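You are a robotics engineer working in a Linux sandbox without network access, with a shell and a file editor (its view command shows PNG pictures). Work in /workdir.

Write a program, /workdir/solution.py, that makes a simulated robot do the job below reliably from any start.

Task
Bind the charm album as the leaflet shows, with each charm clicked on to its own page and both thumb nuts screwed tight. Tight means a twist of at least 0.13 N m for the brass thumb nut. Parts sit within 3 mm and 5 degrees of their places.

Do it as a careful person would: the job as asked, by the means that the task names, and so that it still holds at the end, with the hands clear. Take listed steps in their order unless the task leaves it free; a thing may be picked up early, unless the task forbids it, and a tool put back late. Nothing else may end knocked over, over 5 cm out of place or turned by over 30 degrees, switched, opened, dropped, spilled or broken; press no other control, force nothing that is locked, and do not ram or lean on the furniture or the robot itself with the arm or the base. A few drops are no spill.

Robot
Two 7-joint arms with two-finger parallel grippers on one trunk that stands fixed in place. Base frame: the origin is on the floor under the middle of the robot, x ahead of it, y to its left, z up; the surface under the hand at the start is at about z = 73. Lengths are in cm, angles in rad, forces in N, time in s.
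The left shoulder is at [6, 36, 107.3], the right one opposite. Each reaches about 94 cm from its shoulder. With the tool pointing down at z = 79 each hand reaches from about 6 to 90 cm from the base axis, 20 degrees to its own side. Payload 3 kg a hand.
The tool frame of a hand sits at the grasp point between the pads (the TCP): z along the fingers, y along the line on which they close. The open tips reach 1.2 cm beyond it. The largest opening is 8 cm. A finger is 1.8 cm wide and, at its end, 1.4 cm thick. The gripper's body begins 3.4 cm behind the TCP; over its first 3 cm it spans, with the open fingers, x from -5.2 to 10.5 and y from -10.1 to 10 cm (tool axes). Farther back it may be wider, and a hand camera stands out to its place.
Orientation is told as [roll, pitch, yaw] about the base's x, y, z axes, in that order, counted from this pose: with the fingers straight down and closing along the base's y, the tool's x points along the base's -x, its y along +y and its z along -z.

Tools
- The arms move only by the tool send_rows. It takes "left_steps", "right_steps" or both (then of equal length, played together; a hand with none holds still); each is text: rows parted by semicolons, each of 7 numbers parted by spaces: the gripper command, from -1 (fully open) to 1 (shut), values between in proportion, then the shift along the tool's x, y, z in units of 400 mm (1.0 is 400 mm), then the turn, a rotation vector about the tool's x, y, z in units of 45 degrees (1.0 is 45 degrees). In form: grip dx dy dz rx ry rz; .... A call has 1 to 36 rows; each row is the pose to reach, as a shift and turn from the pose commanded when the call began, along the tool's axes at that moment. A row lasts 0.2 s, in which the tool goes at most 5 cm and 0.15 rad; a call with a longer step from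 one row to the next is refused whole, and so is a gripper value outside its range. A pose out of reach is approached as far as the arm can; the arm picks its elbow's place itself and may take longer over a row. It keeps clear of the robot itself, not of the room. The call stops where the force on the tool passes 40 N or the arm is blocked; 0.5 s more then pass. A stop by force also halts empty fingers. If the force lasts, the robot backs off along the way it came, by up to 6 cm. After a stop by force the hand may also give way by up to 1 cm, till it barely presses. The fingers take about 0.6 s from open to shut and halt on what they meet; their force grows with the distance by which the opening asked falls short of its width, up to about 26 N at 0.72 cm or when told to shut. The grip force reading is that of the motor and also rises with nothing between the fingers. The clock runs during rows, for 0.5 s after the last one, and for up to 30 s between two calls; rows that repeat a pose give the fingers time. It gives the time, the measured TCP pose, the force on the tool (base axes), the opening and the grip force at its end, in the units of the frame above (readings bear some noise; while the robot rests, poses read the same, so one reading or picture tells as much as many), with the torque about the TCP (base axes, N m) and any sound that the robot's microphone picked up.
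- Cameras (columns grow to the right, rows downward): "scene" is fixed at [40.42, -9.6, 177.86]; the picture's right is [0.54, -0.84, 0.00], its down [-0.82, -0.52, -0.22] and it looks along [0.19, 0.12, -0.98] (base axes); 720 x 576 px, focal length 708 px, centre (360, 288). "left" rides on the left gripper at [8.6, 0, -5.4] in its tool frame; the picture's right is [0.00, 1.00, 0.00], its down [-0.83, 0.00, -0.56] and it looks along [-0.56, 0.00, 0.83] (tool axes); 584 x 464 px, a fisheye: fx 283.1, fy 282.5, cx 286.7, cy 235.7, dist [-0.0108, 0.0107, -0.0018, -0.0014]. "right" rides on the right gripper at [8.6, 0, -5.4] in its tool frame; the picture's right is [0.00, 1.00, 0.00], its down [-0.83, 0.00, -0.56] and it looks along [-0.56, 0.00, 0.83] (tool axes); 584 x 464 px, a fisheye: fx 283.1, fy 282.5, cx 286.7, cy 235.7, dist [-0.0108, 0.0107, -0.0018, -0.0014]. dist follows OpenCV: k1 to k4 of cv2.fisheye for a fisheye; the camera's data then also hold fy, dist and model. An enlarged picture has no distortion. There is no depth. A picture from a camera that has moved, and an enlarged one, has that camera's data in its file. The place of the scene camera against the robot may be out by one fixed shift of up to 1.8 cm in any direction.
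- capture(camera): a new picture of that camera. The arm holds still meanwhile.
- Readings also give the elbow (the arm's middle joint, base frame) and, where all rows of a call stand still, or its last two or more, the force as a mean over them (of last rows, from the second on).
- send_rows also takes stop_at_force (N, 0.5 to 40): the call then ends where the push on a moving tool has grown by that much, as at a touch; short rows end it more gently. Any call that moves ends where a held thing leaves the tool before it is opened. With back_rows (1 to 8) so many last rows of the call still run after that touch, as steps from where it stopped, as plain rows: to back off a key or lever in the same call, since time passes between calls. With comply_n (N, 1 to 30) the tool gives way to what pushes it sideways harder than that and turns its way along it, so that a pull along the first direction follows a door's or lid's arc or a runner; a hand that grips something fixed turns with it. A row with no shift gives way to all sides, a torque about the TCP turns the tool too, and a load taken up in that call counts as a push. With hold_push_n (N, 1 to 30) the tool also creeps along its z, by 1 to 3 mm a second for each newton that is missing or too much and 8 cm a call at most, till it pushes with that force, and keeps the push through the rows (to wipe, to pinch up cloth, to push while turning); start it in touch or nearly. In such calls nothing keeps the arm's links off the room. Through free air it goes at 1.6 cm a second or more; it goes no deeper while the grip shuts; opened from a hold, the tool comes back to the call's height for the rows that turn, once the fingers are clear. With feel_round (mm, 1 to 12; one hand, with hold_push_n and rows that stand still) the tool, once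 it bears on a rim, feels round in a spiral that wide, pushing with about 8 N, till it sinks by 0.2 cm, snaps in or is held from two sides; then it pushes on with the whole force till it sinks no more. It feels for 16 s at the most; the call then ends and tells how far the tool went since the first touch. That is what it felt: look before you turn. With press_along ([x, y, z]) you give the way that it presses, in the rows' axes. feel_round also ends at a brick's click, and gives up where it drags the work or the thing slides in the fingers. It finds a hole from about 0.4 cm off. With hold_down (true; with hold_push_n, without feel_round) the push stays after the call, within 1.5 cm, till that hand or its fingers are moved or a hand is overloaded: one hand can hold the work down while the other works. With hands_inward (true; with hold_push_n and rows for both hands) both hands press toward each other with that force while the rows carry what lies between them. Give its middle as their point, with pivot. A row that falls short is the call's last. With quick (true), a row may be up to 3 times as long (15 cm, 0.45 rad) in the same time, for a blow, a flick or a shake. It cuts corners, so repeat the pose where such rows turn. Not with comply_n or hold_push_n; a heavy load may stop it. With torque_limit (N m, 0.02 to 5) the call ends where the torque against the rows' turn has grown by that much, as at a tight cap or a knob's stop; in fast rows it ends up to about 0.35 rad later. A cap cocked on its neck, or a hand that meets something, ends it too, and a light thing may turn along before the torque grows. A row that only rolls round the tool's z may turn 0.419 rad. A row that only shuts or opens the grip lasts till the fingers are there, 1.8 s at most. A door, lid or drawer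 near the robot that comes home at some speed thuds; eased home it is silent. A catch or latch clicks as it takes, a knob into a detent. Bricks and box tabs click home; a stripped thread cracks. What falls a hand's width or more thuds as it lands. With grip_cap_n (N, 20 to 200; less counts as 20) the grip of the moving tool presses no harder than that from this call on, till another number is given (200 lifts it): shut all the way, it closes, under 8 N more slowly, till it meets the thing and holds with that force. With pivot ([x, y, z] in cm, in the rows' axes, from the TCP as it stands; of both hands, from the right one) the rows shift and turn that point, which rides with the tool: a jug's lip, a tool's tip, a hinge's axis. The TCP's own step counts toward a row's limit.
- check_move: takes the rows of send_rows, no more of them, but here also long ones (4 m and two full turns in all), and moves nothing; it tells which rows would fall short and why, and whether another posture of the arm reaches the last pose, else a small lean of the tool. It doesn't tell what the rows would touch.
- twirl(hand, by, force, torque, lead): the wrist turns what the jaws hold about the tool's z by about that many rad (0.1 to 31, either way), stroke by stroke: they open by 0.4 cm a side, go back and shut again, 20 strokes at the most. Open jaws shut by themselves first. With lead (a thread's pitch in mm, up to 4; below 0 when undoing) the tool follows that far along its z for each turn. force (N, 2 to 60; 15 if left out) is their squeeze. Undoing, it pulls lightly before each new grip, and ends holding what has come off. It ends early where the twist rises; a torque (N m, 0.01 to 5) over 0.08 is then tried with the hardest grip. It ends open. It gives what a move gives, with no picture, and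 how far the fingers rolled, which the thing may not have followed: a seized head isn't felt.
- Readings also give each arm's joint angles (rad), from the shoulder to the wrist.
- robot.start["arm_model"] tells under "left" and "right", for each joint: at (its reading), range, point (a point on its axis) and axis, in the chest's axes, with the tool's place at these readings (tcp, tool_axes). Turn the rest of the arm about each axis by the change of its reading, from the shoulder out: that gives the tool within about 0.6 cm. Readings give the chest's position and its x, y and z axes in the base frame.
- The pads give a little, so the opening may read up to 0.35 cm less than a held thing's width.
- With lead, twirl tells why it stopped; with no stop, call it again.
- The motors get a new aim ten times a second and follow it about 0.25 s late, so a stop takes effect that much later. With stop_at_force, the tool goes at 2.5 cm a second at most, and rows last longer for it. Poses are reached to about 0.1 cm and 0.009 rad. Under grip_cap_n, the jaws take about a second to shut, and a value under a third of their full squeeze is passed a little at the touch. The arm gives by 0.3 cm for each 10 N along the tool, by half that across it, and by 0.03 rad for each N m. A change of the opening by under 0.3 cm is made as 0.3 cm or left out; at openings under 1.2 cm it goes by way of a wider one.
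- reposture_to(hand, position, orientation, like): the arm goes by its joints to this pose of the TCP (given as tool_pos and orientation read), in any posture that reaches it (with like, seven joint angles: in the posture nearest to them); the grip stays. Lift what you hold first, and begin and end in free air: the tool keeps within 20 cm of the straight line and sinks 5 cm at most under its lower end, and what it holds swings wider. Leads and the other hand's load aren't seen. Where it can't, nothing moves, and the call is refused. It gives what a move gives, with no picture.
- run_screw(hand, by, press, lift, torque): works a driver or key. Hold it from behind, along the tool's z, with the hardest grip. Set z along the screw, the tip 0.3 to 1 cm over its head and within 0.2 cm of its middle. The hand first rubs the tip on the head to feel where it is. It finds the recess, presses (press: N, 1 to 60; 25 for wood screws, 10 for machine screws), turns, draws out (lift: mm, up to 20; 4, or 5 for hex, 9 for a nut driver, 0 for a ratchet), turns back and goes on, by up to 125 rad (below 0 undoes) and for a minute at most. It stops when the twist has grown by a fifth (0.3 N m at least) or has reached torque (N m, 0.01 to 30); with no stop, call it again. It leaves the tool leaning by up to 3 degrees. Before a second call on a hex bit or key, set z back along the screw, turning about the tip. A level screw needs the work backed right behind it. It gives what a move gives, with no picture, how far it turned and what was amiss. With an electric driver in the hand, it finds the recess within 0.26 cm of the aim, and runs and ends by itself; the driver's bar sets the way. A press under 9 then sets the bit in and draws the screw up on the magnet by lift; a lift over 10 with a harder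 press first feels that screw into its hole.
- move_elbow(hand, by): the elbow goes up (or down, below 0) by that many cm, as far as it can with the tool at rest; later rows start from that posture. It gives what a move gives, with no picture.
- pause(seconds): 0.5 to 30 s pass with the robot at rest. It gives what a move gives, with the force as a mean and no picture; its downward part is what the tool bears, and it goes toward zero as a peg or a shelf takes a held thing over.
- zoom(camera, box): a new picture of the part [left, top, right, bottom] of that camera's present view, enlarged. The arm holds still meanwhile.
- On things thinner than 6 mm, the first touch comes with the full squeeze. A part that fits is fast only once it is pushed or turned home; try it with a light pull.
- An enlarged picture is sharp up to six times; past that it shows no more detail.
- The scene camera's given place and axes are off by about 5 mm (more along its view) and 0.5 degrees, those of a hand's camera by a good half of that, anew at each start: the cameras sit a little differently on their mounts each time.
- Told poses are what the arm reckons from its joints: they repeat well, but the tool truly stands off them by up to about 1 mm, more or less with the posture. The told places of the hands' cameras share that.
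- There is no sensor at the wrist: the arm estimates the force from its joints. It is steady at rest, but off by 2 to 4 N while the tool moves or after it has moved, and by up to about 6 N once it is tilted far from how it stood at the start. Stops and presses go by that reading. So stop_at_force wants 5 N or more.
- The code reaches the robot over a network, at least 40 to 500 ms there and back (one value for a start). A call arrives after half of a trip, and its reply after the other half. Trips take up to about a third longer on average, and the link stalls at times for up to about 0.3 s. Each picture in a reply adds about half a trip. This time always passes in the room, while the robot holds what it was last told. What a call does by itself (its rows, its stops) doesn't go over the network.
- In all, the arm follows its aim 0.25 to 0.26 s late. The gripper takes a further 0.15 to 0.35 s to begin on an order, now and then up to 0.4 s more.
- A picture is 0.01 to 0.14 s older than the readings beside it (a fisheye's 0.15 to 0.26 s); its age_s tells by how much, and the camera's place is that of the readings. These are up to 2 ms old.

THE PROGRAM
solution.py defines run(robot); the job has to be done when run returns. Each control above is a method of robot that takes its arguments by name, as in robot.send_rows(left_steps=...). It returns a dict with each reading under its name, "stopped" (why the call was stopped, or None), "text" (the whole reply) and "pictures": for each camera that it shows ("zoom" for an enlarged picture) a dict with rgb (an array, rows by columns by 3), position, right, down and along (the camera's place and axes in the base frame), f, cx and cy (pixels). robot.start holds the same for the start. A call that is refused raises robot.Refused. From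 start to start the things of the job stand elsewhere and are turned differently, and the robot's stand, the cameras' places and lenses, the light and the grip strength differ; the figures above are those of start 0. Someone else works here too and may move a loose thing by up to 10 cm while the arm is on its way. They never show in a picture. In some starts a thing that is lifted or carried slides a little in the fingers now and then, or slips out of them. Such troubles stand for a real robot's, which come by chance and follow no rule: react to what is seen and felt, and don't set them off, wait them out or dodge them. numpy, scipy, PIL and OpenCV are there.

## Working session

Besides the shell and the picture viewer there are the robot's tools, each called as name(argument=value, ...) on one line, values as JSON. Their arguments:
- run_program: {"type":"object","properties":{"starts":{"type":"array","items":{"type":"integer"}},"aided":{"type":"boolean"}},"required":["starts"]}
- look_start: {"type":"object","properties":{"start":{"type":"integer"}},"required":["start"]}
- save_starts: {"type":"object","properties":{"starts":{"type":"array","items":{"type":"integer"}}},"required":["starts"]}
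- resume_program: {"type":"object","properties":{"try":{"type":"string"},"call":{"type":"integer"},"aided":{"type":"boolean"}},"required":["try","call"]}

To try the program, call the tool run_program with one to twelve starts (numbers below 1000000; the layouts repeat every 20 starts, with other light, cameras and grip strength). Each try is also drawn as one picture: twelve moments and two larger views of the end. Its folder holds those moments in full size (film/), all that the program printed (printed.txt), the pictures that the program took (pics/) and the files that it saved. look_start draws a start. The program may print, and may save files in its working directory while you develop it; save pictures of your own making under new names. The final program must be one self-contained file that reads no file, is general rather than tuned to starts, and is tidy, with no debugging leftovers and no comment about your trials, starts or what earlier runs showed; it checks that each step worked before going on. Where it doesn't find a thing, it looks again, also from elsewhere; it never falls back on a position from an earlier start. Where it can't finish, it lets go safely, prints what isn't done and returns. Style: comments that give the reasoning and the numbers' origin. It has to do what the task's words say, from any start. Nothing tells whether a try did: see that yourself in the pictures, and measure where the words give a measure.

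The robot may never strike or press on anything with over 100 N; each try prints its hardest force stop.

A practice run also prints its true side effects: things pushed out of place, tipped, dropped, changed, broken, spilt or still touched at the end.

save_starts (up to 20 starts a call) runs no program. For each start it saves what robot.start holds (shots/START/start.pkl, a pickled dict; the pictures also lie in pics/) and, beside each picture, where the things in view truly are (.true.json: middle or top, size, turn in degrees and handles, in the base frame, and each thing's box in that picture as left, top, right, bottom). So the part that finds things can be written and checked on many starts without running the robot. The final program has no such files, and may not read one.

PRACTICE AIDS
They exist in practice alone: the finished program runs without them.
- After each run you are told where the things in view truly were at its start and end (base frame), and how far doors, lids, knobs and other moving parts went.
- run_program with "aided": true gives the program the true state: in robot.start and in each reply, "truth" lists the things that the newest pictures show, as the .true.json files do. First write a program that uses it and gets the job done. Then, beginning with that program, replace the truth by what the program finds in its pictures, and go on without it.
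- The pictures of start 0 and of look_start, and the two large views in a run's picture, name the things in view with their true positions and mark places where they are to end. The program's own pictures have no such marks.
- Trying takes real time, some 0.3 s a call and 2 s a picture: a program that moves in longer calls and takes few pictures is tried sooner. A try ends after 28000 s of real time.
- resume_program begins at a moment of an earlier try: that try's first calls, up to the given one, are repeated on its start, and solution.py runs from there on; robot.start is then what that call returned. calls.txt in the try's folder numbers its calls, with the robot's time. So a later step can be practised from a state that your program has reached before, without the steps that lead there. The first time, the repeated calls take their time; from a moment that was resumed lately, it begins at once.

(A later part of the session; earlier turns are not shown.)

View /workdir/runs/035_start7066/film.png

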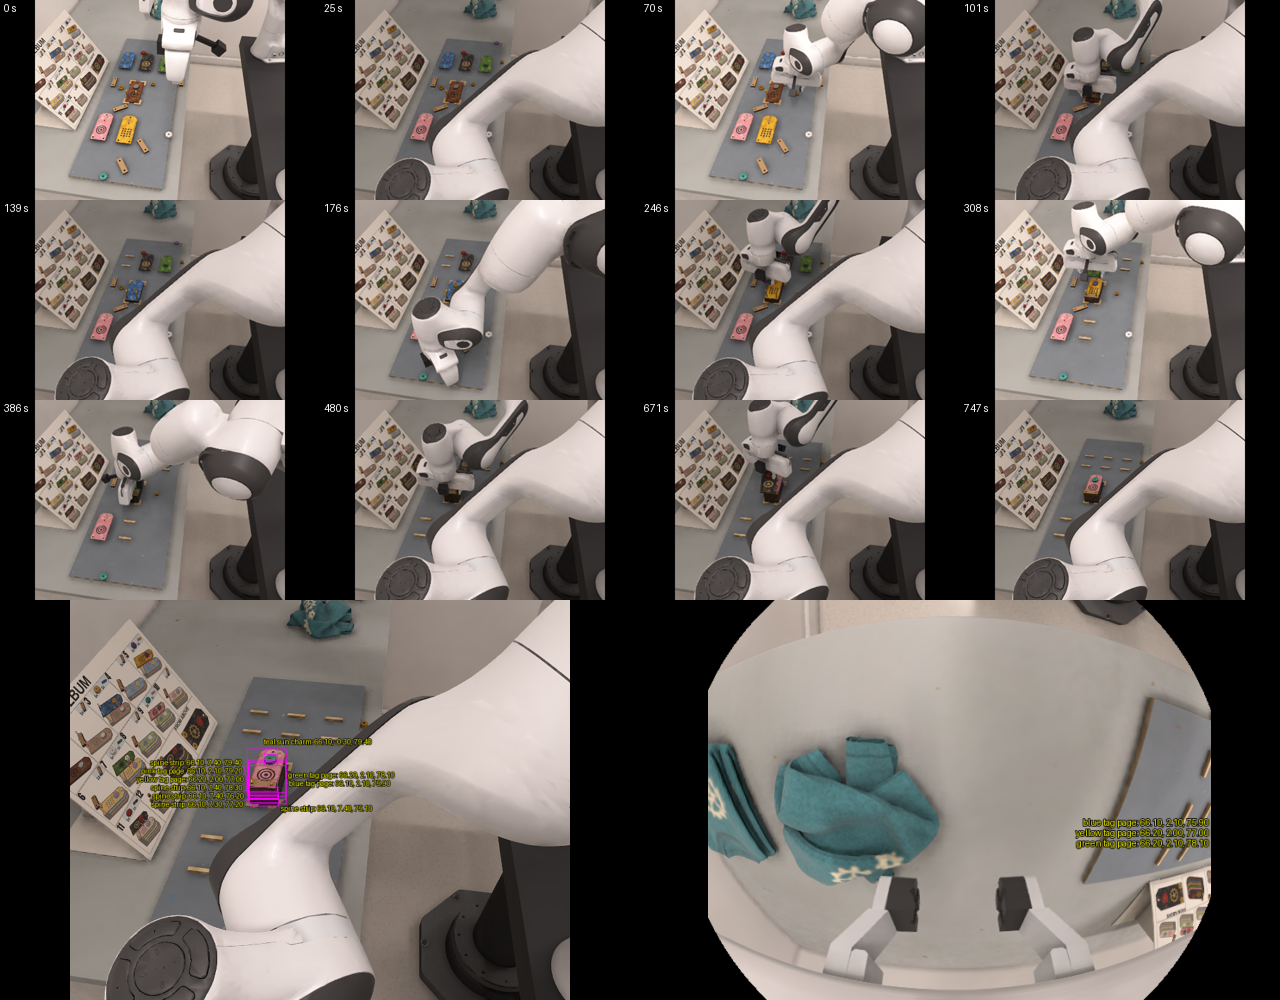

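```bash
cd /workdir; ls runs/035_start7066 runs/035_start7066/pics | head -30; ls runs/035_start7066/pics | wc -l; wc runs/035_start7066/calls.txt; sed -n 300,375p runs/035_start7066/calls.txt | cut -c1-260
```

```text
runs/035_start7066:
calls.txt
film
film.png
pics
printed.txt
solution.py

runs/035_start7066/pics:
000_left.json
000_left.png
000_right.json
000_right.png
000_scene.json
000_scene.png
003_left.json
003_left.png
004_right.json
004_right.png
008_zoom.json
008_zoom.png
010_zoom.json
010_zoom.png
013_zoom.json
013_zoom.png
016_zoom.json
016_zoom.png
018_zoom.json
018_zoom.png
019_zoom.json
326
 436 1744 8630 runs/035_start7066/calls.txt
300 518.8 s send_rows
301 519.0 s zoom
302 521.6 s send_rows
303 521.8 s zoom
304 525.2 s send_rows
305 525.3 s zoom
306 528.5 s send_rows
307 531.5 s send_rows
308 534.4 s send_rows
309 537.7 s send_rows
310 539.1 s send_rows
311 541.9 s send_rows
312 543.1 s send_rows
313 545.0 s send_rows
314 545.1 s zoom
315 546.9 s send_rows
316 547.0 s zoom
317 548.7 s send_rows
318 548.9 s zoom
319 550.5 s send_rows
320 552.0 s send_rows
321 556.1 s send_rows
322 556.3 s zoom
323 558.6 s send_rows
324 558.7 s zoom
325 570.6 s send_rows
326 570.8 s zoom
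327 572.5 s send_rows
328 572.6 s zoom
329 577.0 s send_rows
330 577.1 s zoom
331 578.5 s send_rows
332 579.9 s send_rows
333 582.4 s send_rows
334 582.5 s zoom
335 584.8 s send_rows
336 585.0 s zoom
337 586.7 s send_rows
338 586.8 s zoom
339 588.7 s send_rows
340 590.1 s send_rows
341 592.0 s send_rows
342 592.2 s zoom
343 593.9 s send_rows
344 594.0 s zoom
345 595.9 s send_rows
346 597.4 s send_rows
347 600.6 s send_rows
348 602.3 s send_rows
349 604.3 s send_rows
350 605.8 s send_rows
351 607.2 s send_rows
352 608.9 s send_rows
353 609.0 s zoom
354 613.1 s send_rows
355 613.2 s zoom
356 615.0 s send_rows
357 615.1 s zoom
358 620.0 s send_rows
359 621.3 s send_rows
360 622.7 s send_rows
361 625.1 s send_rows
362 625.3 s zoom
363 628.2 s send_rows
364 628.4 s zoom
365 630.1 s send_rows
366 630.2 s zoom
367 632.1 s send_rows
368 633.6 s send_rows
369 635.5 s send_rows
370 635.6 s zoom
371 637.3 s send_rows
372 637.4 s zoom
373 639.3 s send_rows
374 640.8 s send_rows
375 644.0 s send_rows
```

```bash
cd /workdir && sed -n 270,300p runs/035_start7066/calls.txt | tr '\n' ';'; ls runs/035_start7066/pics | grep png | awk -F_ '$1>=280 && $1<=345' | tr '\n' ' '; cat mont.py; cat show.py
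```

```text
270 475.9 s send_rows;271 476.1 s zoom;272 478.3 s send_rows;273 479.9 s send_rows;274 480.1 s zoom;275 483.0 s send_rows;276 483.1 s zoom;277 484.6 s send_rows;278 486.0 s send_rows;279 488.5 s send_rows;280 488.6 s zoom;281 492.2 s send_rows;282 492.3 s zoom;283 494.0 s send_rows;284 494.2 s zoom;285 496.9 s send_rows;286 497.1 s zoom;287 499.9 s send_rows;288 500.0 s zoom;289 502.4 s send_rows;290 504.2 s send_rows;291 504.4 s zoom;292 507.8 s send_rows;293 507.9 s zoom;294 509.3 s send_rows;295 510.7 s send_rows;296 513.2 s send_rows;297 513.3 s zoom;298 517.0 s send_rows;299 517.1 s zoom;300 518.8 s send_rows;280_zoom.png 283_zoom.png 285_zoom.png 287_zoom.png 289_zoom.png 293_zoom.png 298_zoom.png 302_zoom.png 304_zoom.png 306_zoom.png 308_zoom.png 310_zoom.png 314_zoom.png 316_zoom.png 320_zoom.png 322_zoom.png 324_zoom.png 326_zoom.png 328_zoom.png 331_zoom.png 334_zoom.png 338_zoom.png 340_zoom.png 342_zoom.png 344_zoom.png import sys,cv2,numpy as np
def mont(files,out,cols=2,scale=1.0):
    ims=[cv2.imread(f) if isinstance(f,str) else f for f in files]
    ims=[cv2.resize(i,None,fx=scale,fy=scale,interpolation=cv2.INTER_AREA if scale<1 else cv2.INTER_CUBIC) for i in ims]
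    H=max(i.shape[0] for i in ims);W=max(i.shape[1] for i in ims)
    rows=(len(ims)+cols-1)//cols
    o=np.zeros((rows*H,cols*W,3),np.uint8)
    for k,i in enumerate(ims):
        o[k//cols*H:k//cols*H+i.shape[0],k%cols*W:k%cols*W+i.shape[1]]=i
        if isinstance(files[k],str): cv2.putText(o,files[k].split('/')[-1][:-4],(k%cols*W+3,k//cols*H+12),0,0.45,(0,255,255),1)
    cv2.imwrite(out,o)
if __name__=='__main__':
    mont(sys.argv[4:],sys.argv[1],int(sys.argv[2]),float(sys.argv[3]))
import sys,glob,cv2,numpy as np
# show.py RUN n n n ... : montage of debug pictures
d=glob.glob('/workdir/runs/'+sys.argv[1]+'*')[0]; ims=[]
for n in sys.argv[2:]:
    f=glob.glob(d+'/d%03d_*.jpg'%int(n))[0]; im=cv2.imread(f)
    for k in range(0,im.shape[1],584):
        t=im[:,k:k+584].copy(); t=cv2.copyMakeBorder(t,0,584-t.shape[0],0,584-t.shape[1],0); cv2.putText(t,f.split('/')[-1][:-4],(4,20),0,.7,(0,0,255),2); ims.append(t)
c=4 if len(ims)>6 or len(ims)==4 else min(3,len(ims)); ims+=[ims[0]*0]*(-len(ims)%c)
M=np.vstack([np.hstack(ims[i:i+c]) for i in range(0,len(ims),c)]); s=min(1,1560/M.shape[1])
cv2.imwrite('/workdir/v/a.png',cv2.resize(M,None,fx=s,fy=s,interpolation=cv2.INTER_AREA))
```

```bash
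cd /workdir && P=runs/035_start7066/pics; python3 mont.py v/a.png 4 0.62 $(for n in 302 304 306 308 310 314 316 320 322 324 326 328 331 334 338 340; do echo $P/${n}_zoom.png; done); cat $P/320_zoom.json
```

```text
{"position": [64.62, -21.25, 83.61], "right": [-1.0, -0.0068, 0.0029], "down": [-0.004, 0.8283, 0.5603], "along": [-0.0061, 0.5603, -0.8283], "f": 244.6, "cx": 279.9, "cy": 382.1, "age_s": 0.205}
```

View /workdir/v/a.png

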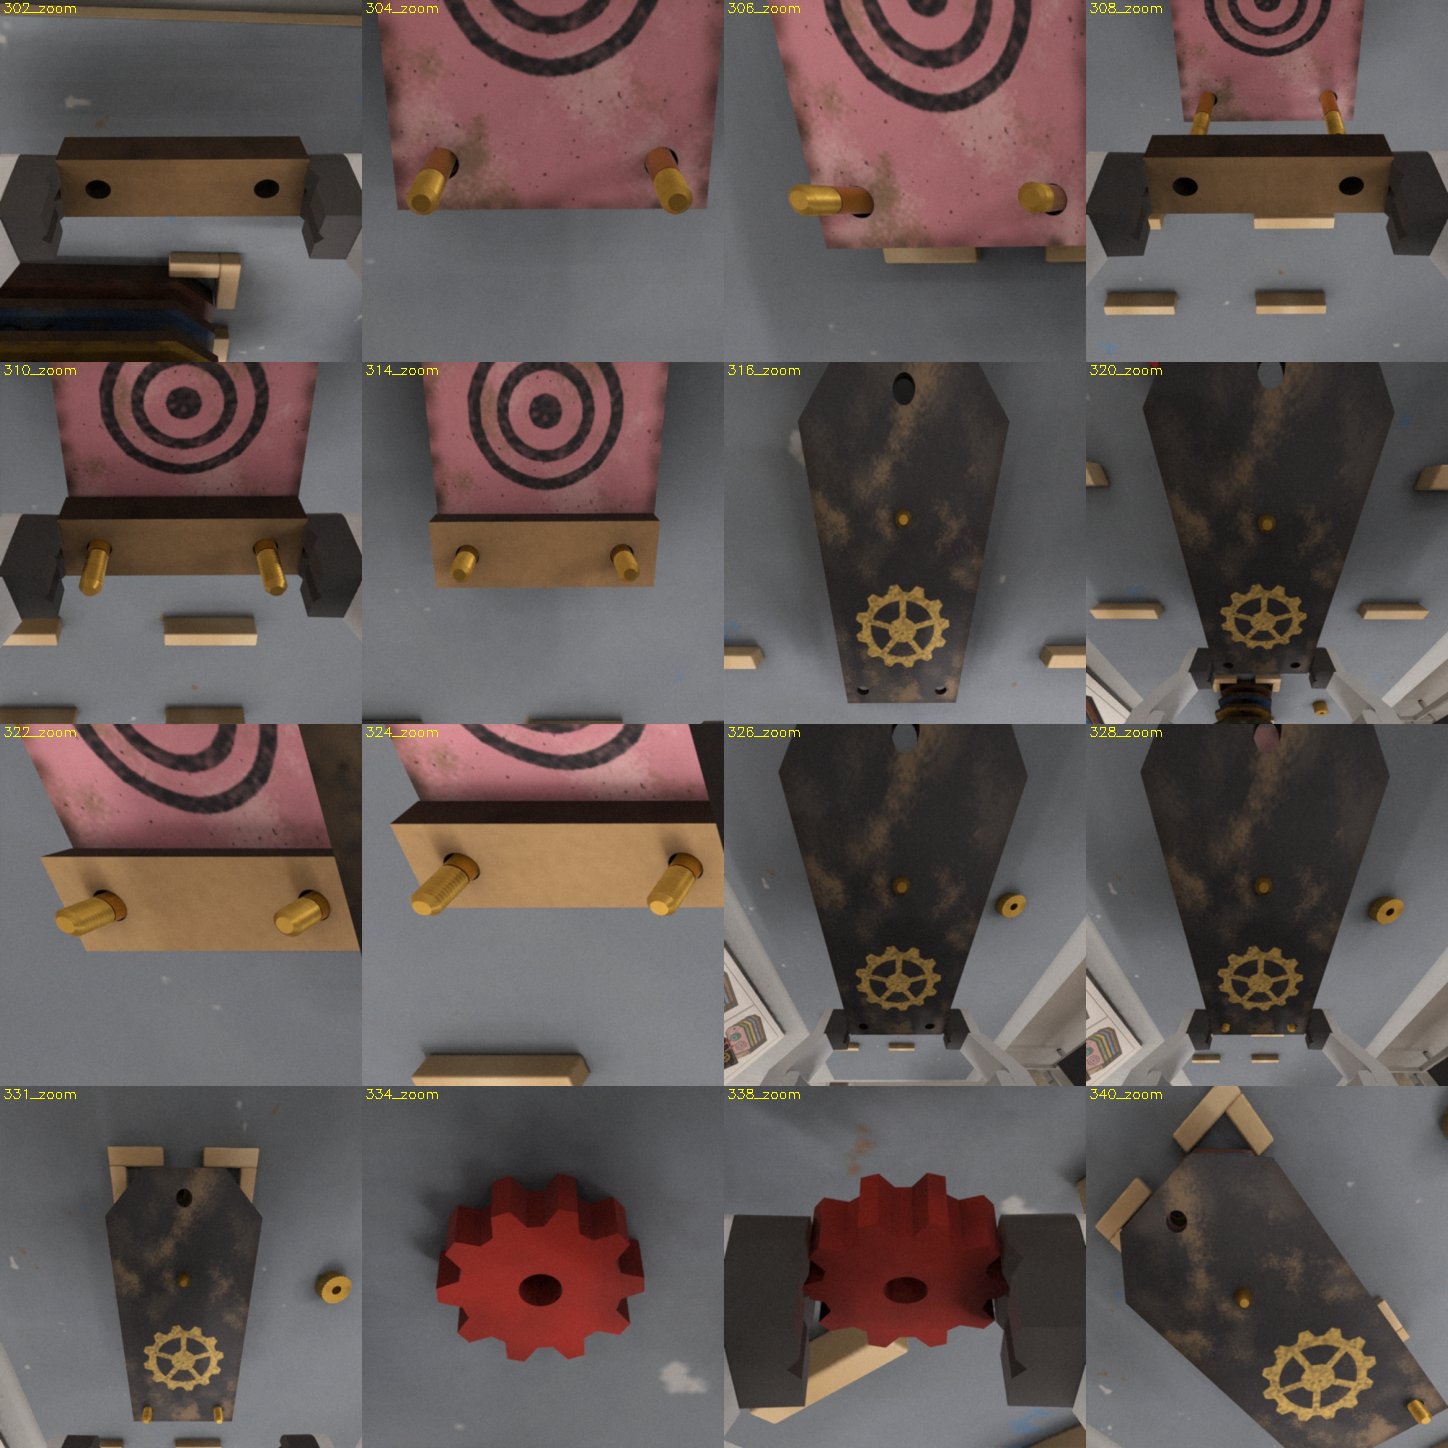

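```bash
cd /workdir && P=runs/035_start7066/pics; L=$(ls $P | grep png | awk -F_ '$1>=340' | head -16); echo $L; python3 mont.py v/a.png 4 0.62 $(for n in $L; do echo $P/$n; done); for n in $L; do echo $n $(cat $P/${n%.png}.json | cut -c1-190); done
```

```text
340_zoom.png 342_zoom.png 344_zoom.png 346_zoom.png 356_zoom.png 358_zoom.png 360_zoom.png 364_zoom.png 366_zoom.png 369_zoom.png 371_zoom.png 373_zoom.png 377_zoom.png 379_zoom.png 381_zoom.png 385_zoom.png
340_zoom.png {"position": [63.57, -4.18, 91.32], "right": [-0.7318, 0.6814, -0.0139], "down": [0.5573, 0.6099, 0.5634], "along": [0.3925, 0.4045, -0.8261], "f": 583.4, "cx": 191.8, "cy": 469.5, "age_s":
342_zoom.png {"position": [59.72, -0.22, 91.48], "right": [-0.7321, 0.6812, -0.0087], "down": [0.5619, 0.6109, 0.5578], "along": [0.3852, 0.4035, -0.8299], "f": 547.7, "cx": 525.6, "cy": 474.9, "age_s":
344_zoom.png {"position": [59.96, -6.55, 88.48], "right": [-0.7271, 0.6865, -0.0043], "down": [0.5664, 0.6035, 0.5613], "along": [0.3879, 0.4057, -0.8276], "f": 1134.3, "cx": 276.1, "cy": -161.9, "age_s"
346_zoom.png {"position": [60.11, -6.58, 86.96], "right": [-0.7273, 0.6862, -0.0112], "down": [0.5655, 0.6086, 0.5566], "along": [0.3887, 0.3986, -0.8307], "f": 1143.5, "cx": 273.6, "cy": -165.6, "age_s"
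356_zoom.png {"position": [65.95, -4.67, 91.99], "right": [-0.9759, -0.2181, -0.0023], "down": [-0.1814, 0.806, 0.5635], "along": [-0.1211, 0.5503, -0.8261], "f": 1038.3, "cx": 383.7, "cy": 599.2, "age_s
358_zoom.png {"position": [65.86, -4.54, 92.0], "right": [-0.976, -0.2177, -0.0023], "down": [-0.1812, 0.8061, 0.5634], "along": [-0.1209, 0.5503, -0.8263], "f": 1031.5, "cx": 392.2, "cy": 613.4, "age_s"
360_zoom.png {"position": [69.82, -0.69, 91.94], "right": [-0.976, -0.218, -0.0026], "down": [-0.1815, 0.8058, 0.5637], "along": [-0.1208, 0.5505, -0.8261], "f": 700.4, "cx": -38.1, "cy": 758.3, "age_s":
364_zoom.png {"position": [53.5, 6.95, 112.39], "right": [0.002, 1.0, -0.0046], "down": [0.8269, 0.0009, 0.5623], "along": [0.5623, -0.005, -0.8269], "f": 389.9, "cx": 291.0, "cy": 504.5, "age_s": 0.199}
366_zoom.png {"position": [53.28, -7.31, 112.29], "right": [0.002, 1.0, -0.0048], "down": [0.8268, 0.0011, 0.5625], "along": [0.5625, -0.0051, -0.8268], "f": 389.9, "cx": 291.0, "cy": 504.5, "age_s": 0.2
369_zoom.png {"position": [61.96, 0.02, 92.04], "right": [0.0019, 1.0, 0.0025], "down": [0.8296, -0.003, 0.5583], "along": [0.5583, 0.001, -0.8296], "f": 812.1, "cx": 310.6, "cy": 538.0, "age_s": 0.209}
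371_zoom.png {"position": [66.01, -4.12, 92.0], "right": [0.0021, 1.0, 0.0023], "down": [0.8295, -0.003, 0.5584], "along": [0.5584, 0.0007, -0.8295], "f": 509.7, "cx": 4.5, "cy": 718.1, "age_s": 0.203}
373_zoom.png {"position": [63.72, -8.47, 90.38], "right": [-0.9574, 0.2887, -0.0104], "down": [0.2343, 0.7969, 0.5569], "along": [0.169, 0.5307, -0.8305], "f": 1334.3, "cx": 269.9, "cy": 120.1, "age_s":
377_zoom.png {"position": [63.79, -8.53, 89.42], "right": [-0.9573, 0.289, 0.0011], "down": [0.2399, 0.7926, 0.5605], "along": [0.1611, 0.5368, -0.8281], "f": 1065.4, "cx": 272.6, "cy": -127.0, "age_s":
379_zoom.png {"position": [65.67, -4.4, 91.4], "right": [-0.9891, 0.1473, 0.0026], "down": [0.1239, 0.822, 0.5559], "along": [0.0797, 0.5502, -0.8313], "f": 608.7, "cx": 283.5, "cy": 508.4, "age_s": 0.20
381_zoom.png {"position": [59.79, -2.36, 91.51], "right": [-0.99, 0.1408, 0.0018], "down": [0.1187, 0.8272, 0.5492], "along": [0.0759, 0.544, -0.8357], "f": 466.9, "cx": 611.4, "cy": 554.2, "age_s": 0.19
385_zoom.png {"position": [65.82, -4.29, 91.42], "right": [-0.99, 0.1411, 0.0016], "down": [0.1188, 0.8273, 0.5491], "along": [0.0762, 0.5438, -0.8357], "f": 603.7, "cx": 276.2, "cy": 509.1, "age_s": 0.1
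```

View /workdir/v/a.png

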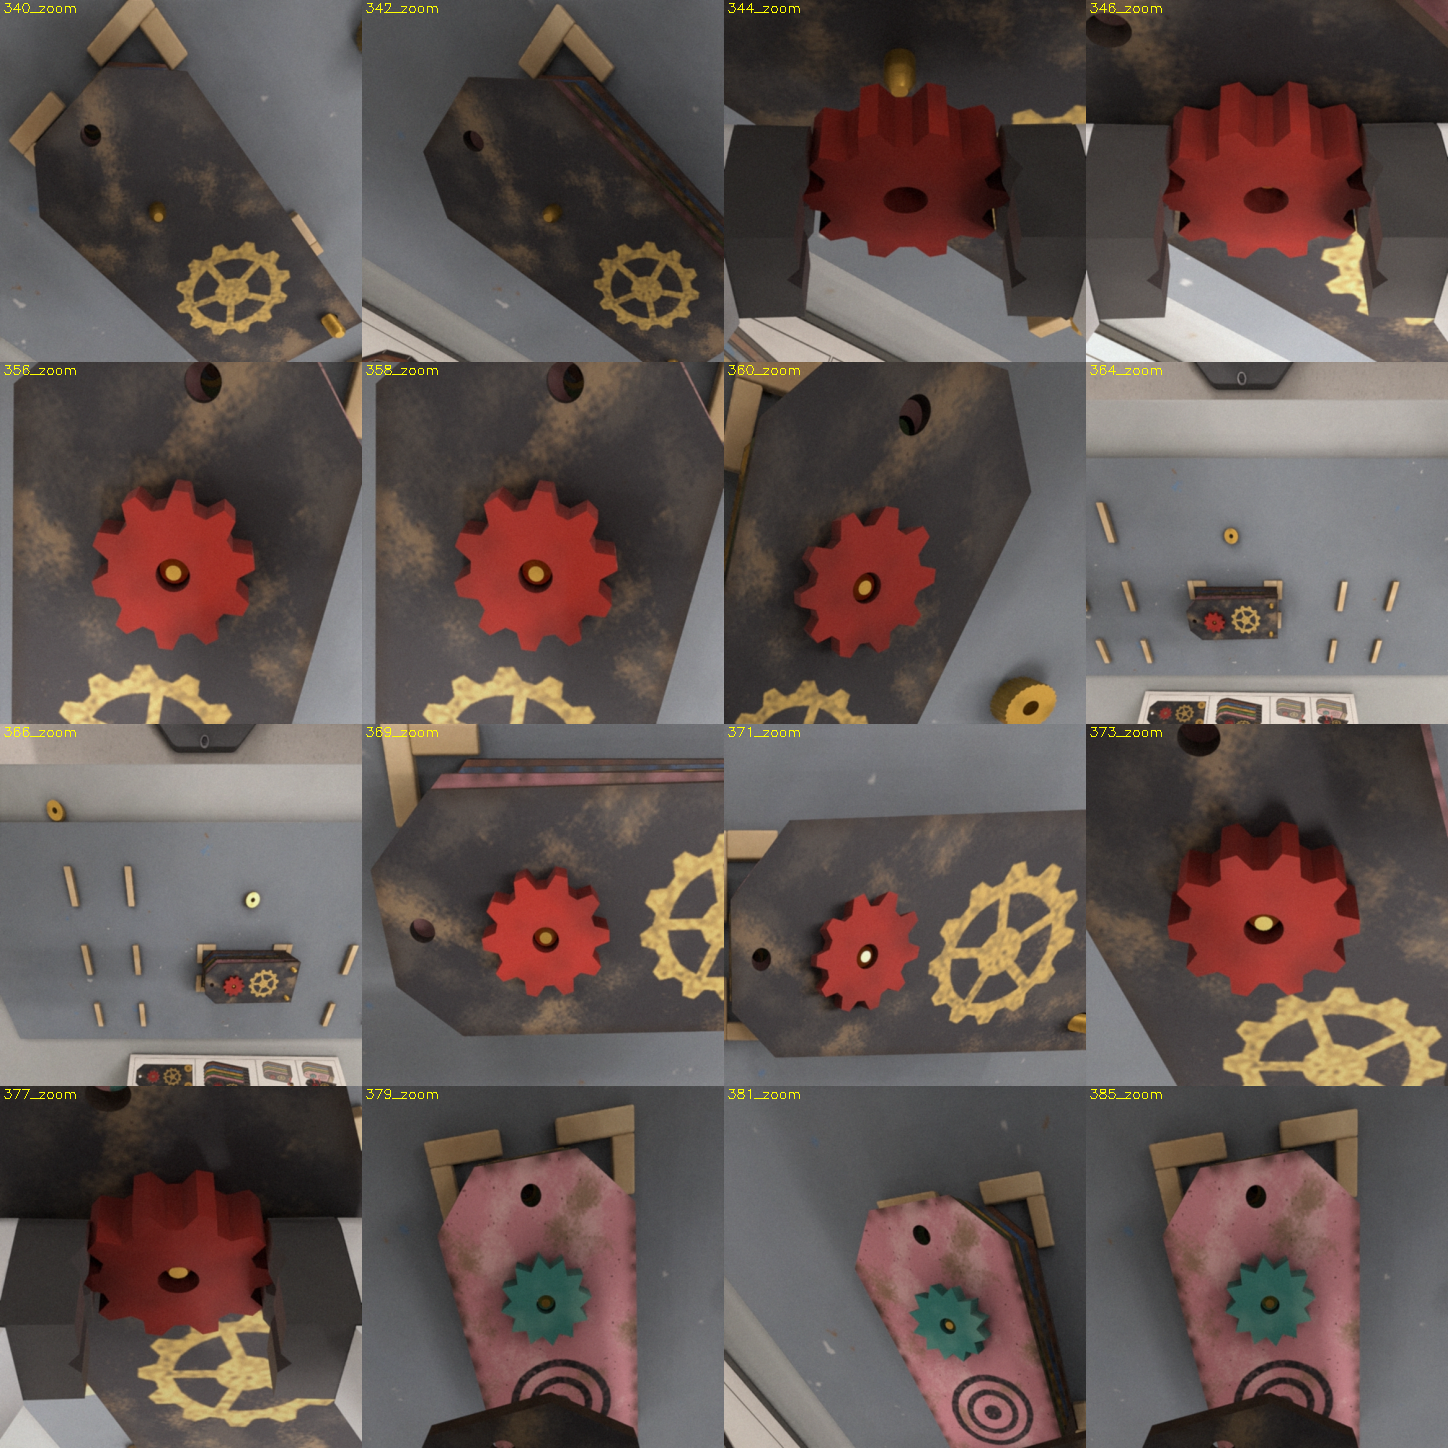

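```bash
cd /workdir && cat exp/pin.py; cat dev/lib.py | head -60; ls exp
```

```text
def run(robot):
    st=pickle.load(open('/workdir/shots/307/start.pkl','rb'))
    robot.start={**st,**{k:v for k,v in robot.start.items() if k!='pictures'}}
    S=pickle.load(open('/workdir/runs/029_start307/state_0080.pkl','rb'))
    J=Job(robot); b=J.bench
    b.board,b.album,b.leaflet=S['board'],S['album'],S['leaflet']
    for p,d in zip(b.parts,S['parts']): vars(p).update(d)
    for h,d in zip(J.hands,S['hands']): vars(h).update(d); h.opening=h.gap
    s=min(b.strips,key=lambda s:norm(apply(inv(b.board),s.frame[:3,3])-(-9,-3,0)))
    s.seat=strip_seat(0); s.frame=b.seat(s); s.bound=True
    b.pages[0].lose(apply(b.board,(15,5,0)))
    try:
        for k in range(4):
            J.persist(lambda: J.lay_down(J.take(b.pages[0])))
        J.persist(J.thread,[b.pages[0]])
    except Trouble as t: print('gave up',t)
import glob,pickle,json,time,sys
import mont
def debug(*a,**k): pass
for f in sorted(glob.glob('/workdir/src/s[0-9]_*.py')): exec(compile(open(f).read(),f,'exec'))
np.set_printoptions(precision=3,suppress=True,linewidth=170)
STARTS=(0,2,3,4,5,7,11,13,14,15)
def load(s): return pickle.load(open(f'/workdir/runs/006_start{s}/log.pkl','rb'))
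def draw(view,shape,frame,im=None,col=(255,0,255)):
    im=view.rgb[...,::-1].copy() if im is None else im
    P,_=visible_edges(shape,frame,view)
    for u in view.project(apply(frame,P)): cv2.circle(im,tuple((u*16).astype(int)),24,col,-1,cv2.LINE_AA,4)
    return im
def dbg(run,n):
    d=pickle.load(open(glob.glob(f'/workdir/runs/{run}*/d{n:03d}.pkl')[0],'rb'))
    d['V']=[View(dict(p,rgb=cv2.imdecode(p['png'],1)),c,s) for p,c,s in d['views']]
    return d
dbg.py
e1.py
e18.py
e19.py
e2.py
e20.py
e3.py
e4.py
e5.py
notwirl.py
pin.py
reach.py
recheck.py
tq.py
tq2.py
```

```bash
cd /workdir && grep -h " push " runs/0{26,27,28,29,30,34}_*/printed.txt | cut -c1-130 | awk '{print $3,$4,$5,$6,$7,$8}' | sort | uniq -c | sort -rn | head -20; echo; grep -h -E " seated (purple|white|teal|red)" runs/0{26,27,28,29,30,34}_*/printed.txt | awk '{print $0}' | cut -c1-120 | sort -k4,4 | head -90
```

```text
     40 19 stopped in row 9 (
     28 19 stopped in row 10 ['snap']
     12 19 stopped in row 8 (
      9 19 stopped in row 11 ['snap']
      4 27 stopped in row 12 []
      4 27 stopped in row 11 []
      4 19 stopped in row 11 []
      1 27 stopped in row 13 ['snap']
      1 27 stopped in row 10 []
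      1 19 stopped in row 10 []

 235 d036 seated purple flower 0.97 [ 0.07  0.06  0.14  0.09  0.27 -1.84]
 254 d038 seated purple flower 0.96 [ 0.03  0.06  0.14 -0.01  0.35 -0.33]
 261 d036 seated purple flower 0.98 [ 0.01  0.05  0.15 -0.01  0.44 -1.  ]
 262 d038 seated purple flower 0.96 [ 0.03  0.1   0.16 -0.04  0.58 -0.23]
 269 d039 seated purple flower 0.99 [ 0.04 -0.01  0.09  0.15  0.36 -3.36]
 270 d036 seated purple flower 0.96 [-0.    0.08  0.12 -0.04  0.48  2.97]
 273 d037 seated purple flower 0.98 [ 0.01  0.04  0.12 -0.04  0.5  -0.42]
 278 d041 seated purple flower 0.95 [ 0.03  0.06  0.16  0.39  0.24 -1.75]
 280 d039 seated purple flower 0.99 [ 0.02  0.08  0.12  0.04  0.37 -2.17]
 288 d041 seated purple flower 0.96 [ 0.06  0.13  0.12 -0.06  0.35  1.34]
 293 d041 seated purple flower 0.96 [0.   0.09 0.13 0.15 0.27 0.32]
 294 d042 seated purple flower 0.96 [-0.01  0.01  0.14  0.41  0.02 -0.07]
 301 d039 seated purple flower 0.97 [-0.    0.11  0.12  0.21 -0.08 -0.87]
 313 d041 seated purple flower 0.96 [-0.04  0.2   0.13  0.08  0.47  0.2 ]
 314 d043 seated purple flower 0.98 [ 0.05 -0.06  0.13  0.56  0.23 -0.87]
 331 d041 seated purple flower 0.97 [-0.02  0.07  0.12  0.17  0.35  0.2 ]
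 341 d042 seated purple flower 0.96 [ 0.01  0.14  0.14 -0.04  0.31 -0.47]
 510 d092 seated red cog 0.98 [-0.06 -0.01  0.01  0.12  0.04 -1.16]
 521 d092 seated red cog 0.98 [-0.    0.03  0.03 -0.    0.09 -3.18]
 534 d093 seated red cog 0.92 [ 0.02  0.13  0.07  0.09  0.35 -0.6 ]
 559 d095 seated red cog 0.94 [-0.    0.07 -0.04  0.02  0.03  0.79]
 560 d090 seated red cog 0.95 [ 0.08  0.05  0.04 -0.03  0.17  0.23]
 562 d091 seated red cog 0.94 [-0.16 -0.07  0.02  0.2   0.2  -1.78]
 562 d095 seated red cog 0.95 [ 0.03  0.09  0.02  0.03  0.29 -0.68]
 567 d095 seated red cog 0.96 [-0.06  0.15  0.06 -0.03  0.23 -0.6 ]
 571 d097 seated red cog 0.85 [0.01 0.18 0.07 0.37 0.26 4.07]
 593 d095 seated red cog 0.98 [ 0.1   0.13  0.03  0.27 -0.13  0.1 ]
 595 d100 seated red cog 0.94 [-0.02 -0.01  0.02  0.04 -0.01 -0.69]
 597 d097 seated red cog 0.94 [-0.01  0.04  0.02  0.12  0.04 -0.25]
 598 d094 seated red cog 0.94 [-0.01  0.01  0.03  0.19  0.38 -0.64]
 612 d093 seated red cog 0.97 [-0.01  0.14  0.06 -0.02  0.28 -1.74]
 617 d097 seated red cog 0.86 [-0.15  0.24  0.09 -0.19 -0.85 -0.69]
 652 d097 seated red cog 0.94 [0.01 0.09 0.04 0.1  0.1  0.35]
 666 d097 seated red cog 0.45 [ 0.05  0.09  0.03  0.03  0.45 -3.87]
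 671 d098 seated red cog 0.75 [ 0.05  0.11 -0.02 -0.04  0.13 -7.76]
 415 d072 seated teal sun 0.96 [ 0.06 -0.02 -0.08  0.15  0.13  0.03]
 431 d074 seated teal sun 0.96 [-0.01  0.01 -0.05  0.01  0.35 -0.75]
 439 d074 seated teal sun 0.96 [-0.04  0.08 -0.1   0.07  0.11  1.67]
 461 d072 seated teal sun 0.96 [ 0.08  0.04 -0.05 -0.03  0.06  0.74]
 466 d077 seated teal sun 0.97 [-0.    0.01 -0.05 -0.03  0.01  0.06]
 468 d077 seated teal sun 0.96 [-0.    0.05 -0.07  0.04  0.17 -0.05]
 472 d073 seated teal sun 0.97 [ 0.04  0.1  -0.1  -0.09  0.03  0.25]
 472 d077 seated teal sun 0.95 [-0.05  0.02 -0.08  0.1   0.15  0.09]
 483 d079 seated teal sun 0.96 [ 0.08  0.   -0.08 -0.1   0.1   0.07]
 495 d079 seated teal sun 0.97 [-0.    0.18 -0.07 -0.01  0.11  0.22]
 496 d077 seated teal sun 0.97 [ 0.    0.04 -0.11  0.27  0.07 -0.37]
 497 d076 seated teal sun 0.95 [-0.06 -0.   -0.09  0.09  0.14 -3.27]
 499 d079 seated teal sun 0.97 [ 0.01  0.06 -0.08  0.04  0.29 -0.3 ]
 508 d075 seated teal sun 0.95 [-0.01  0.2  -0.07  0.06 -0.07 -0.49]
 509 d082 seated teal sun 0.96 [ 0.12  0.23 -0.11  0.12  0.08 -2.36]
 563 d079 seated teal sun 0.95 [ 0.05  0.07 -0.08  0.06  0.1  -1.01]
 566 d079 seated teal sun 0.97 [ 0.01  0.06 -0.07 -0.    0.36  0.27]
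 338 d054 seated white hexagon 1.0 [ 0.08 -0.   -0.05  0.25  0.06 -0.28]
 343 d056 seated white hexagon 1.0 [ 0.   -0.07 -0.01  0.16 -0.01 -0.45]
 354 d056 seated white hexagon 1.0 [-0.    0.12  0.03 -0.08  0.38  0.  ]
 359 d057 seated white hexagon 1.0 [-0.03  0.14  0.    0.11 -0.01 -0.02]
 364 d054 seated white hexagon 1.0 [ 0.04  0.06 -0.01  0.24  0.18 -0.33]
 366 d059 seated white hexagon 1.0 [-0.05  0.07 -0.05 -0.27 -0.05  0.17]
 368 d057 seated white hexagon 1.0 [-0.09  0.06 -0.01  0.07 -0.02 -0.4 ]
 371 d054 seated white hexagon 1.0 [-0.04  0.04 -0.01  0.18 -0.02 -0.7 ]
 379 d055 seated white hexagon 1.0 [-0.04  0.03 -0.03 -0.09 -0.06 -0.06]
 381 d059 seated white hexagon 1.0 [-0.01  0.09 -0.01 -0.07  0.25  0.17]
 382 d059 seated white hexagon 1.0 [ 0.02  0.04 -0.05  0.14 -0.02  0.22]
 398 d057 seated white hexagon 1.0 [ 0.01  0.1   0.01 -0.02  0.33 -0.22]
 403 d061 seated white hexagon 1.0 [-0.01 -0.01 -0.04 -0.11 -0.07  0.64]
 408 d059 seated white hexagon 1.0 [-0.    0.15 -0.07  0.22  0.04  0.68]
 415 d064 seated white hexagon 1.0 [ 0.03  0.16 -0.04  0.13  0.04  0.53]
 426 d059 seated white hexagon 1.0 [ 0.04  0.14 -0.03  0.11 -0.12  0.23]
 456 d061 seated white hexagon 1.0 [ 0.02 -0.05 -0.02  0.26 -0.02 -0.15]
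```

```bash
cd /workdir && for f in runs/0{2[3-9],30,34}_*/printed.txt; do if grep -q "push 27" $f; then echo "== $f"; grep -n -B4 -A3 "push 27" $f | cut -c1-170; fi; done
```

```text
== runs/028_start114/printed.txt
46- 183 d021 held gold ring 1.0 [-0.03  0.    0.94] [ 0.   -0.01 -0.01 -0.05 -0.02 -0.  ] 2.08 24.8
47- 186      peck [0. 0.] [ 0.09 -0.05] 0.06 0.65 -0.4 [-0.6  0.2  1.3]
48- 186 d022 held gold ring 1.0 [-0.02  0.    0.94] [-0.    0.    0.    0.01 -0.04 -0.  ] 2.08 25.1
49- 189      push 19 stopped in row 9 ( [] [ 66.14 -10.45  77.01] [-0.4 -0.3  2.8]
50: 192      push 27 stopped in row 12  [] [ 66.33 -10.51  76.99] [-1.6  0.9  2.7]
51- 201      push 19 stopped in row 10  ['snap'] [ 66.1  -10.39  77.77] [-0.3 -0.6  2.3]
52- 204 d023 seated gold ring 1.0 [ 0.05  0.23  0.01  0.08 -0.2  -0.  ]
53- 204      leaf 1
== runs/028_start116/printed.txt
136- 486 d080 held teal sun 0.85 [-0.04 -0.    0.99] [ 0.01 -0.02 -0.02 -0.01 -0.01 -0.1 ] 2.46 26.0
137- 490      peck [0. 0.] [ 0.05 -0.03] -0.05 0.65 -0.4 [ 0.1 -0.8  2.4]
138- 490 d081 held teal sun 0.93 [-0.04 -0.    0.99] [-0.    0.   -0.    0.05  0.   -0.05] 2.46 26.2
139- 494      push 19 stopped in row 11  [] [ 66.23 -10.51  80.25] [-0.6 -0.5  4.8]
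140: 496      push 27 stopped in row 12  [] [ 66.38 -10.58  80.23] [-0.5  0.6  5.8]
141- 506      push 19 stopped in row 10  ['snap'] [ 66.07 -10.32  80.96] [-0.5  1.4  2.9]
142- 509 d082 seated teal sun 0.96 [ 0.12  0.23 -0.11  0.12  0.08 -2.36]
143- 509      leaf 4
== runs/028_start117/printed.txt
44- 183 d019 held gold ring 1.0 [-0.07  0.    0.96] [ 0.01  0.    0.    0.   -0.13 -0.  ] 2.15 23.9
45- 186      peck [0. 0.] [ 0.08 -0.05] 0.07 0.65 -0.4 [-0.4  1.   3.1]
46- 186 d020 held gold ring 1.0 [-0.07  0.    0.96] [ 0.    0.   -0.   -0.01 -0.01 -0.01] 2.15 23.7
47- 189      push 19 stopped in row 11  [] [ 61.19 -10.53  77.03] [-0.2  0.6  3.3]
48: 192      push 27 stopped in row 10  [] [ 61.28 -10.58  77.01] [-0.2  0.9  3.9]
49- 201      push 19 stopped in row 9 ( ['snap'] [ 61.   -10.41  77.78] [-1.1  1.8  3.1]
50- 205 d021 seated gold ring 1.0 [ 0.05  0.34  0.01  0.06 -0.3  -0.  ]
51- 205      leaf 1
--
130- 486 d073 held teal sun 0.9 [-0.07  0.01  0.87] [ 0.    0.    0.    0.02 -0.04 -0.03] 2.57 23.8
131- 489      peck [0. 0.] [-0.02 -0.02] 0.03 0.65 -0.4 [-0.6 -0.1  2.3]
132- 489 d074 held teal sun 0.88 [-0.07  0.01  0.87] [-0.    0.    0.    0.01  0.07  0.01] 2.57 24.1
133- 492      push 19 stopped in row 11  [] [ 61.14 -10.52  80.27] [-0.5  0.2  3.4]
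134: 495      push 27 stopped in row 12  [] [ 61.29 -10.49  80.24] [-0.3  1.7  5.3]
135- 505      push 19 stopped in row 10  ['snap'] [ 61.09 -10.39  81.  ] [-0.6  0.3  1.7]
136- 508 d075 seated teal sun 0.95 [-0.01  0.2  -0.07  0.06 -0.07 -0.49]
137- 508      leaf 4
--
160- 589 d091 held red cog 0.84 [-0.03 -0.    0.94] [ 0.01  0.01 -0.01  0.02 -0.1  -0.04] 2.57 24.3
161- 593      peck [0. 0.] [0.07 0.  ] 0.04 0.65 -0.4 [-1.2  0.1  1.4]
162- 593 d092 held red cog 0.85 [-0.01 -0.    0.92] [-0.01 -0.01  0.02  0.95 -0.87  0.14] 2.57 24.4
163- 596      push 19 stopped in row 9 ( [] [ 61.35 -10.48  81.54] [-0.5  0.6  3.5]
164: 599      push 27 stopped in row 11  [] [ 61.39 -10.44  81.49] [-1.2 -1.1  4.6]
165- 609      push 19 stopped in row 9 ( ['snap'] [ 61.25 -10.41  82.18] [-0.8  0.2  2. ]
166- 612 d093 seated red cog 0.97 [-0.01  0.14  0.06 -0.02  0.28 -1.74]
167- 612      nut [-5.3 -2. ]
== runs/028_start119/printed.txt
156- 544 d093 held red cog 0.86 [ 0.04 -0.    0.86] [ 0.04  0.01 -0.03  0.22 -0.14  0.17] 2.52 26.1
157- 548      peck [0. 0.] [0.07 0.08] 0.08 0.65 -0.4 [-0.1 -0.4  2.1]
158- 548 d094 held red cog 0.88 [ 0.04 -0.    0.86] [-0.    0.    0.01 -0.13  0.05 -0.55] 2.51 25.8
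159- 551      push 19 stopped in row 10  [] [66.11 -0.25 81.41] [0.3 1.  3. ]
160: 554      push 27 stopped in row 12  [] [66.13 -0.25 81.4 ] [-0.3  1.1  4.8]
161- 564      push 19 stopped in row 9 ( ['snap'] [66.03 -0.38 82.19] [-0.3 -1.1  3.4]
162- 567 d095 seated red cog 0.96 [-0.06  0.15  0.06 -0.03  0.23 -0.6 ]
163- 567      nut [-5.3 -2. ]
== runs/029_start112/printed.txt
37- 131 d016 held gold ring 1.0 [-0.13  0.    1.04] [ 0.01 -0.03 -0.02 -0.18 -0.1   0.  ] 2.13 30.2
38- 134      peck [0. 0.] [ 0.09 -0.09] 0.03 0.65 -0.4 [1.1 0.9 2.2]
39- 134 d017 held gold ring 1.0 [-0.13  0.    1.04] [ 0.   -0.    0.   -0.06  0.02 -0.  ] 2.13 30.1
40- 137      push 19 stopped in row 9 ( [] [ 56.03 -15.42  77.29] [1.8 0.8 2.2]
41: 140      push 27 stopped in row 13  ['snap'] [ 56.11 -15.4   77.15] [1.2 1.3 4.9]
42- 144 d018 seated gold ring 1.0 [ 0.05  0.19 -0.04  0.16 -0.14  0.  ]
43- 144      leaf 1
44- 149 d019 sight spine strip 1.0 [ 0.    0.   -0.02]
== runs/030_start111/printed.txt
42- 162 d019 held gold ring 1.0 [-0.03 -0.01  0.93] [ 0.   -0.   -0.   -0.03 -0.05 -0.  ] 2.08 29.7
43- 165      peck [0. 0.] [ 0.1  -0.04] 0.04 0.65 -0.4 [ 1.  -0.6  1.6]
44- 165 d020 held gold ring 0.98 [-0.03 -0.01  0.93] [-0.    0.    0.    0.02 -0.01  0.  ] 2.08 29.9
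45- 168      push 19 stopped in row 9 ( [] [66.2  -0.61 77.04] [0.1 0.3 2.2]
46: 171      push 27 stopped in row 11  [] [66.2  -0.66 77.04] [-1.  -0.8  2.9]
47- 180      push 19 stopped in row 9 ( ['snap'] [66.05 -0.65 77.77] [-0.3  1.2  1.3]
48- 183 d021 seated gold ring 1.0 [-0.11  0.24 -0.01  0.05  0.03  0.  ]
49- 183      leaf 1
--
165- 594 d095 held red cog 0.8 [-0.04 -0.01  0.91] [-0.   -0.    0.    0.06  0.03 -0.03] 2.54 30.2
166- 598      peck [0. 0.] [ 0.06 -0.01] 0.15 0.65 -0.4 [0.9 0.  0.9]
167- 598 d096 held red cog 0.86 [-0.04 -0.01  0.91] [ 0.    0.   -0.   -0.53  0.56  0.05] 2.54 29.8
168- 601      push 19 stopped in row 11  [] [66.08 -0.36 81.77] [ 0.1 -0.8  2.6]
169: 604      push 27 stopped in row 11  [] [66.17 -0.3  81.76] [ 0.7 -0.7  2.1]
170- 614      push 19 stopped in row 11  ['snap'] [65.96 -0.39 82.5 ] [ 0.4 -2.5  4.5]
171- 617 d097 seated red cog 0.86 [-0.15  0.24  0.09 -0.19 -0.85 -0.69]
172- 617      nut [-5.3 -2. ]
== runs/030_start307/printed.txt
45- 186 d022 held gold ring 1.0 [-0.02  0.01  0.99] [-0.    0.01 -0.    0.11 -0.01  0.  ] 2.11 26.3
46- 189      peck [0. 0.] [0.07 0.1 ] -0.04 0.65 -0.4 [ 2.6 -0.1  2.1]
47- 189 d023 held gold ring 0.98 [-0.02  0.    0.9 ] [ 0.01 -0.    0.09  0.93 -0.47  0.  ] 2.08 26.0
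48- 192      push 19 stopped in row 9 ( [] [61.26 -5.21 77.09] [ 0.9 -0.3  2.4]
49: 195      push 27 stopped in row 11  [] [61.28 -5.26 77.09] [ 1.  -1.7  4.4]
50- 203      push 19 stopped in row 8 ( ['snap'] [61.24 -5.28 77.86] [ 3.2 -0.5  3.6]
51- 206 d024 seated gold ring 1.0 [-0.03  0.21  0.03  0.09  0.34  0.  ]
52- 206      leaf 1
```

```bash
cd /workdir && f=$(grep -l "d098 seated red cog 0.75" runs/*/printed.txt); echo $f; grep -B14 -A3 "d098 seated red cog 0.75" $f | cut -c1-170; f=$(grep -l "d097 seated red cog 0.85 \[0.01 0.18" runs/*/printed.txt); echo $f; grep -B10 -A1 "d097 seated red cog 0.85" $f | cut -c1-170; cat exp/tq.py | head -40
```

```text
runs/029_start109/printed.txt
 618 d088 seat 0.88 [ 0.01  0.04 -0.05  0.   -0.01  0.05]
 621 d089 held black page 0.99 [5.38 0.01 0.58] [-0.    0.   -0.   -0.03  0.03  0.01] 5.73 39.8
 625      peck [0. 0.] [0.05 0.09] 0.57 1.15 0.54 [0.1 1.5 1.1]
 625 d090 held black page 0.93 [5.38 0.01 0.58] [ 0.    0.   -0.   -0.02  0.01 -0.  ] 5.73 39.4
 630 d091 seated black page 0.91 [-0.05  0.03  0.23  1.76  1.53  0.33]
 635 d092 sight red cog 0.94 [ 0.14 -0.11 -0.  ]
 635      grasp red cog right 2.4 2.8 0.7 [43.58 -2.56] 0.01 [-0.   -0.    0.95] [0. 0. 0.]
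 642 d093 held red cog 0.84 [-0.06 -0.01  0.91] [ 0.06  0.    0.04 -0.94 -2.42 -0.41] 2.51 39.5
 650 d094 seat 0.6 [-0.02 -0.02 -0.03  0.15  0.56  0.21]
 653 d095 held red cog 0.89 [-0.06 -0.01  0.91] [-0.    0.    0.    0.11 -0.02  0.25] 2.51 39.9
 657      peck [0. 0.] [ 0.09 -0.  ] 0.12 0.65 -0.4 [ 0.1 -0.6  1.7]
 657 d096 held red cog 0.86 [-0.05 -0.01  0.88] [-0.    0.    0.02  0.91 -2.12 -1.56] 2.49 39.9
 661      push 19 stopped in row 11  ['snap'] [66.43 -5.4  81.47] [0.6 0.6 2.9]
 666 d097 seated red cog 0.45 [ 0.05  0.09  0.03  0.03  0.45 -3.87]
 671 d098 seated red cog 0.75 [ 0.05  0.11 -0.02 -0.04  0.13 -7.76]
 671      nut [-5.3 -2. ]
 683 d099 sight thumb nut 0.92 [ 0.12 -0.13  0.  ]
 683      grasp thumb nut left 2.2 1.76 0.7 [-90.     0.53] 0.0 [-0.   0.   0.9] [0. 0. 0.]
runs/030_start307/printed.txt
 535 d090 held black page 0.81 [5.27 0.   0.52] [-0.    0.    0.   -0.06 -0.   -0.01] 5.72 26.5
 539 d091 seated black page 0.9 [ 0.04 -0.04  0.05  0.25  0.45  0.8 ]
 543 d092 sight red cog 0.92 [0.13 0.05 0.02]
 543      grasp red cog right 2.4 2.8 0.7 [38.03 -9.21] 0.03 [ 0.   -0.    0.95] [0. 0. 0.]
 549 d093 held red cog 0.82 [ 0.   -0.    0.99] [-0.   -0.   -0.04 -0.38 -0.02 -0.76] 2.51 26.1
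 555 d094 seat 0.72 [ 0.01 -0.01  0.08  0.59  0.43 -0.18]
 558 d095 held red cog 0.75 [ 0.08 -0.    1.  ] [-0.07 -0.02 -0.01  0.37  0.44 18.52] 2.51 25.9
 564      peck [0. 0.] [0.12 0.05] 0.15 0.65 -0.4 [ 2.2 -0.9  2. ]
 564 d096 held red cog 0.87 [0.06 0.   1.01] [ 0.02  0.   -0.01  0.96 -0.37  1.31] 2.48 25.7
 567      push 19 stopped in row 10  ['snap'] [61.33 -5.26 81.61] [ 2.4 -1.4  4. ]
 571 d097 seated red cog 0.85 [0.01 0.18 0.07 0.37 0.26 4.07]
 571      nut [-5.3 -2. ]

_ph=Job.push_home; _np=[0]
def _push(hand):
    _np[0]+=1
    if _np[0] not in(1,4): _ph(hand)
Job.push_home=staticmethod(_push)
_rd=Job.run_down; _cnt=[0]
def _run_down(self,hand,nut,tight):
    ok=_rd(self,hand,nut,tight); _cnt[0]+=1
    if ok and _cnt[0]==2 and int(abs(hand.robot.start['left_tool_pos'][0])*100)>0:
        for tq in (0.13,0.175,0.22,0.27,0.33,0.4,0.5,0.7):
            tool=pose(nut.frame[:3,3]+UP*NUT_BITE,hand.tool[:3,:3]); hand.opening=NUT_OPENING; hand.move(raised(tool,1.0)); hand.touch(tool)
            hand.sounds.clear(); st=hand.note(hand.ask("twirl",hand=hand.side,by=1.5,force=15,torque=tq,lead=10*PITCH))
            debug('escalate',tq,st,hand.reply['fingers rolled'],hand.reply['strokes'],hand.sounds,hand.reply[hand.side+'_moment']); print(hand.reply['text'][:330].replace('\n',' | '))
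            if 'crack' in str(hand.sounds): break
        self.rise(hand,grip=NUT_OPENING)
    return ok
Job.run_down=_run_down
```

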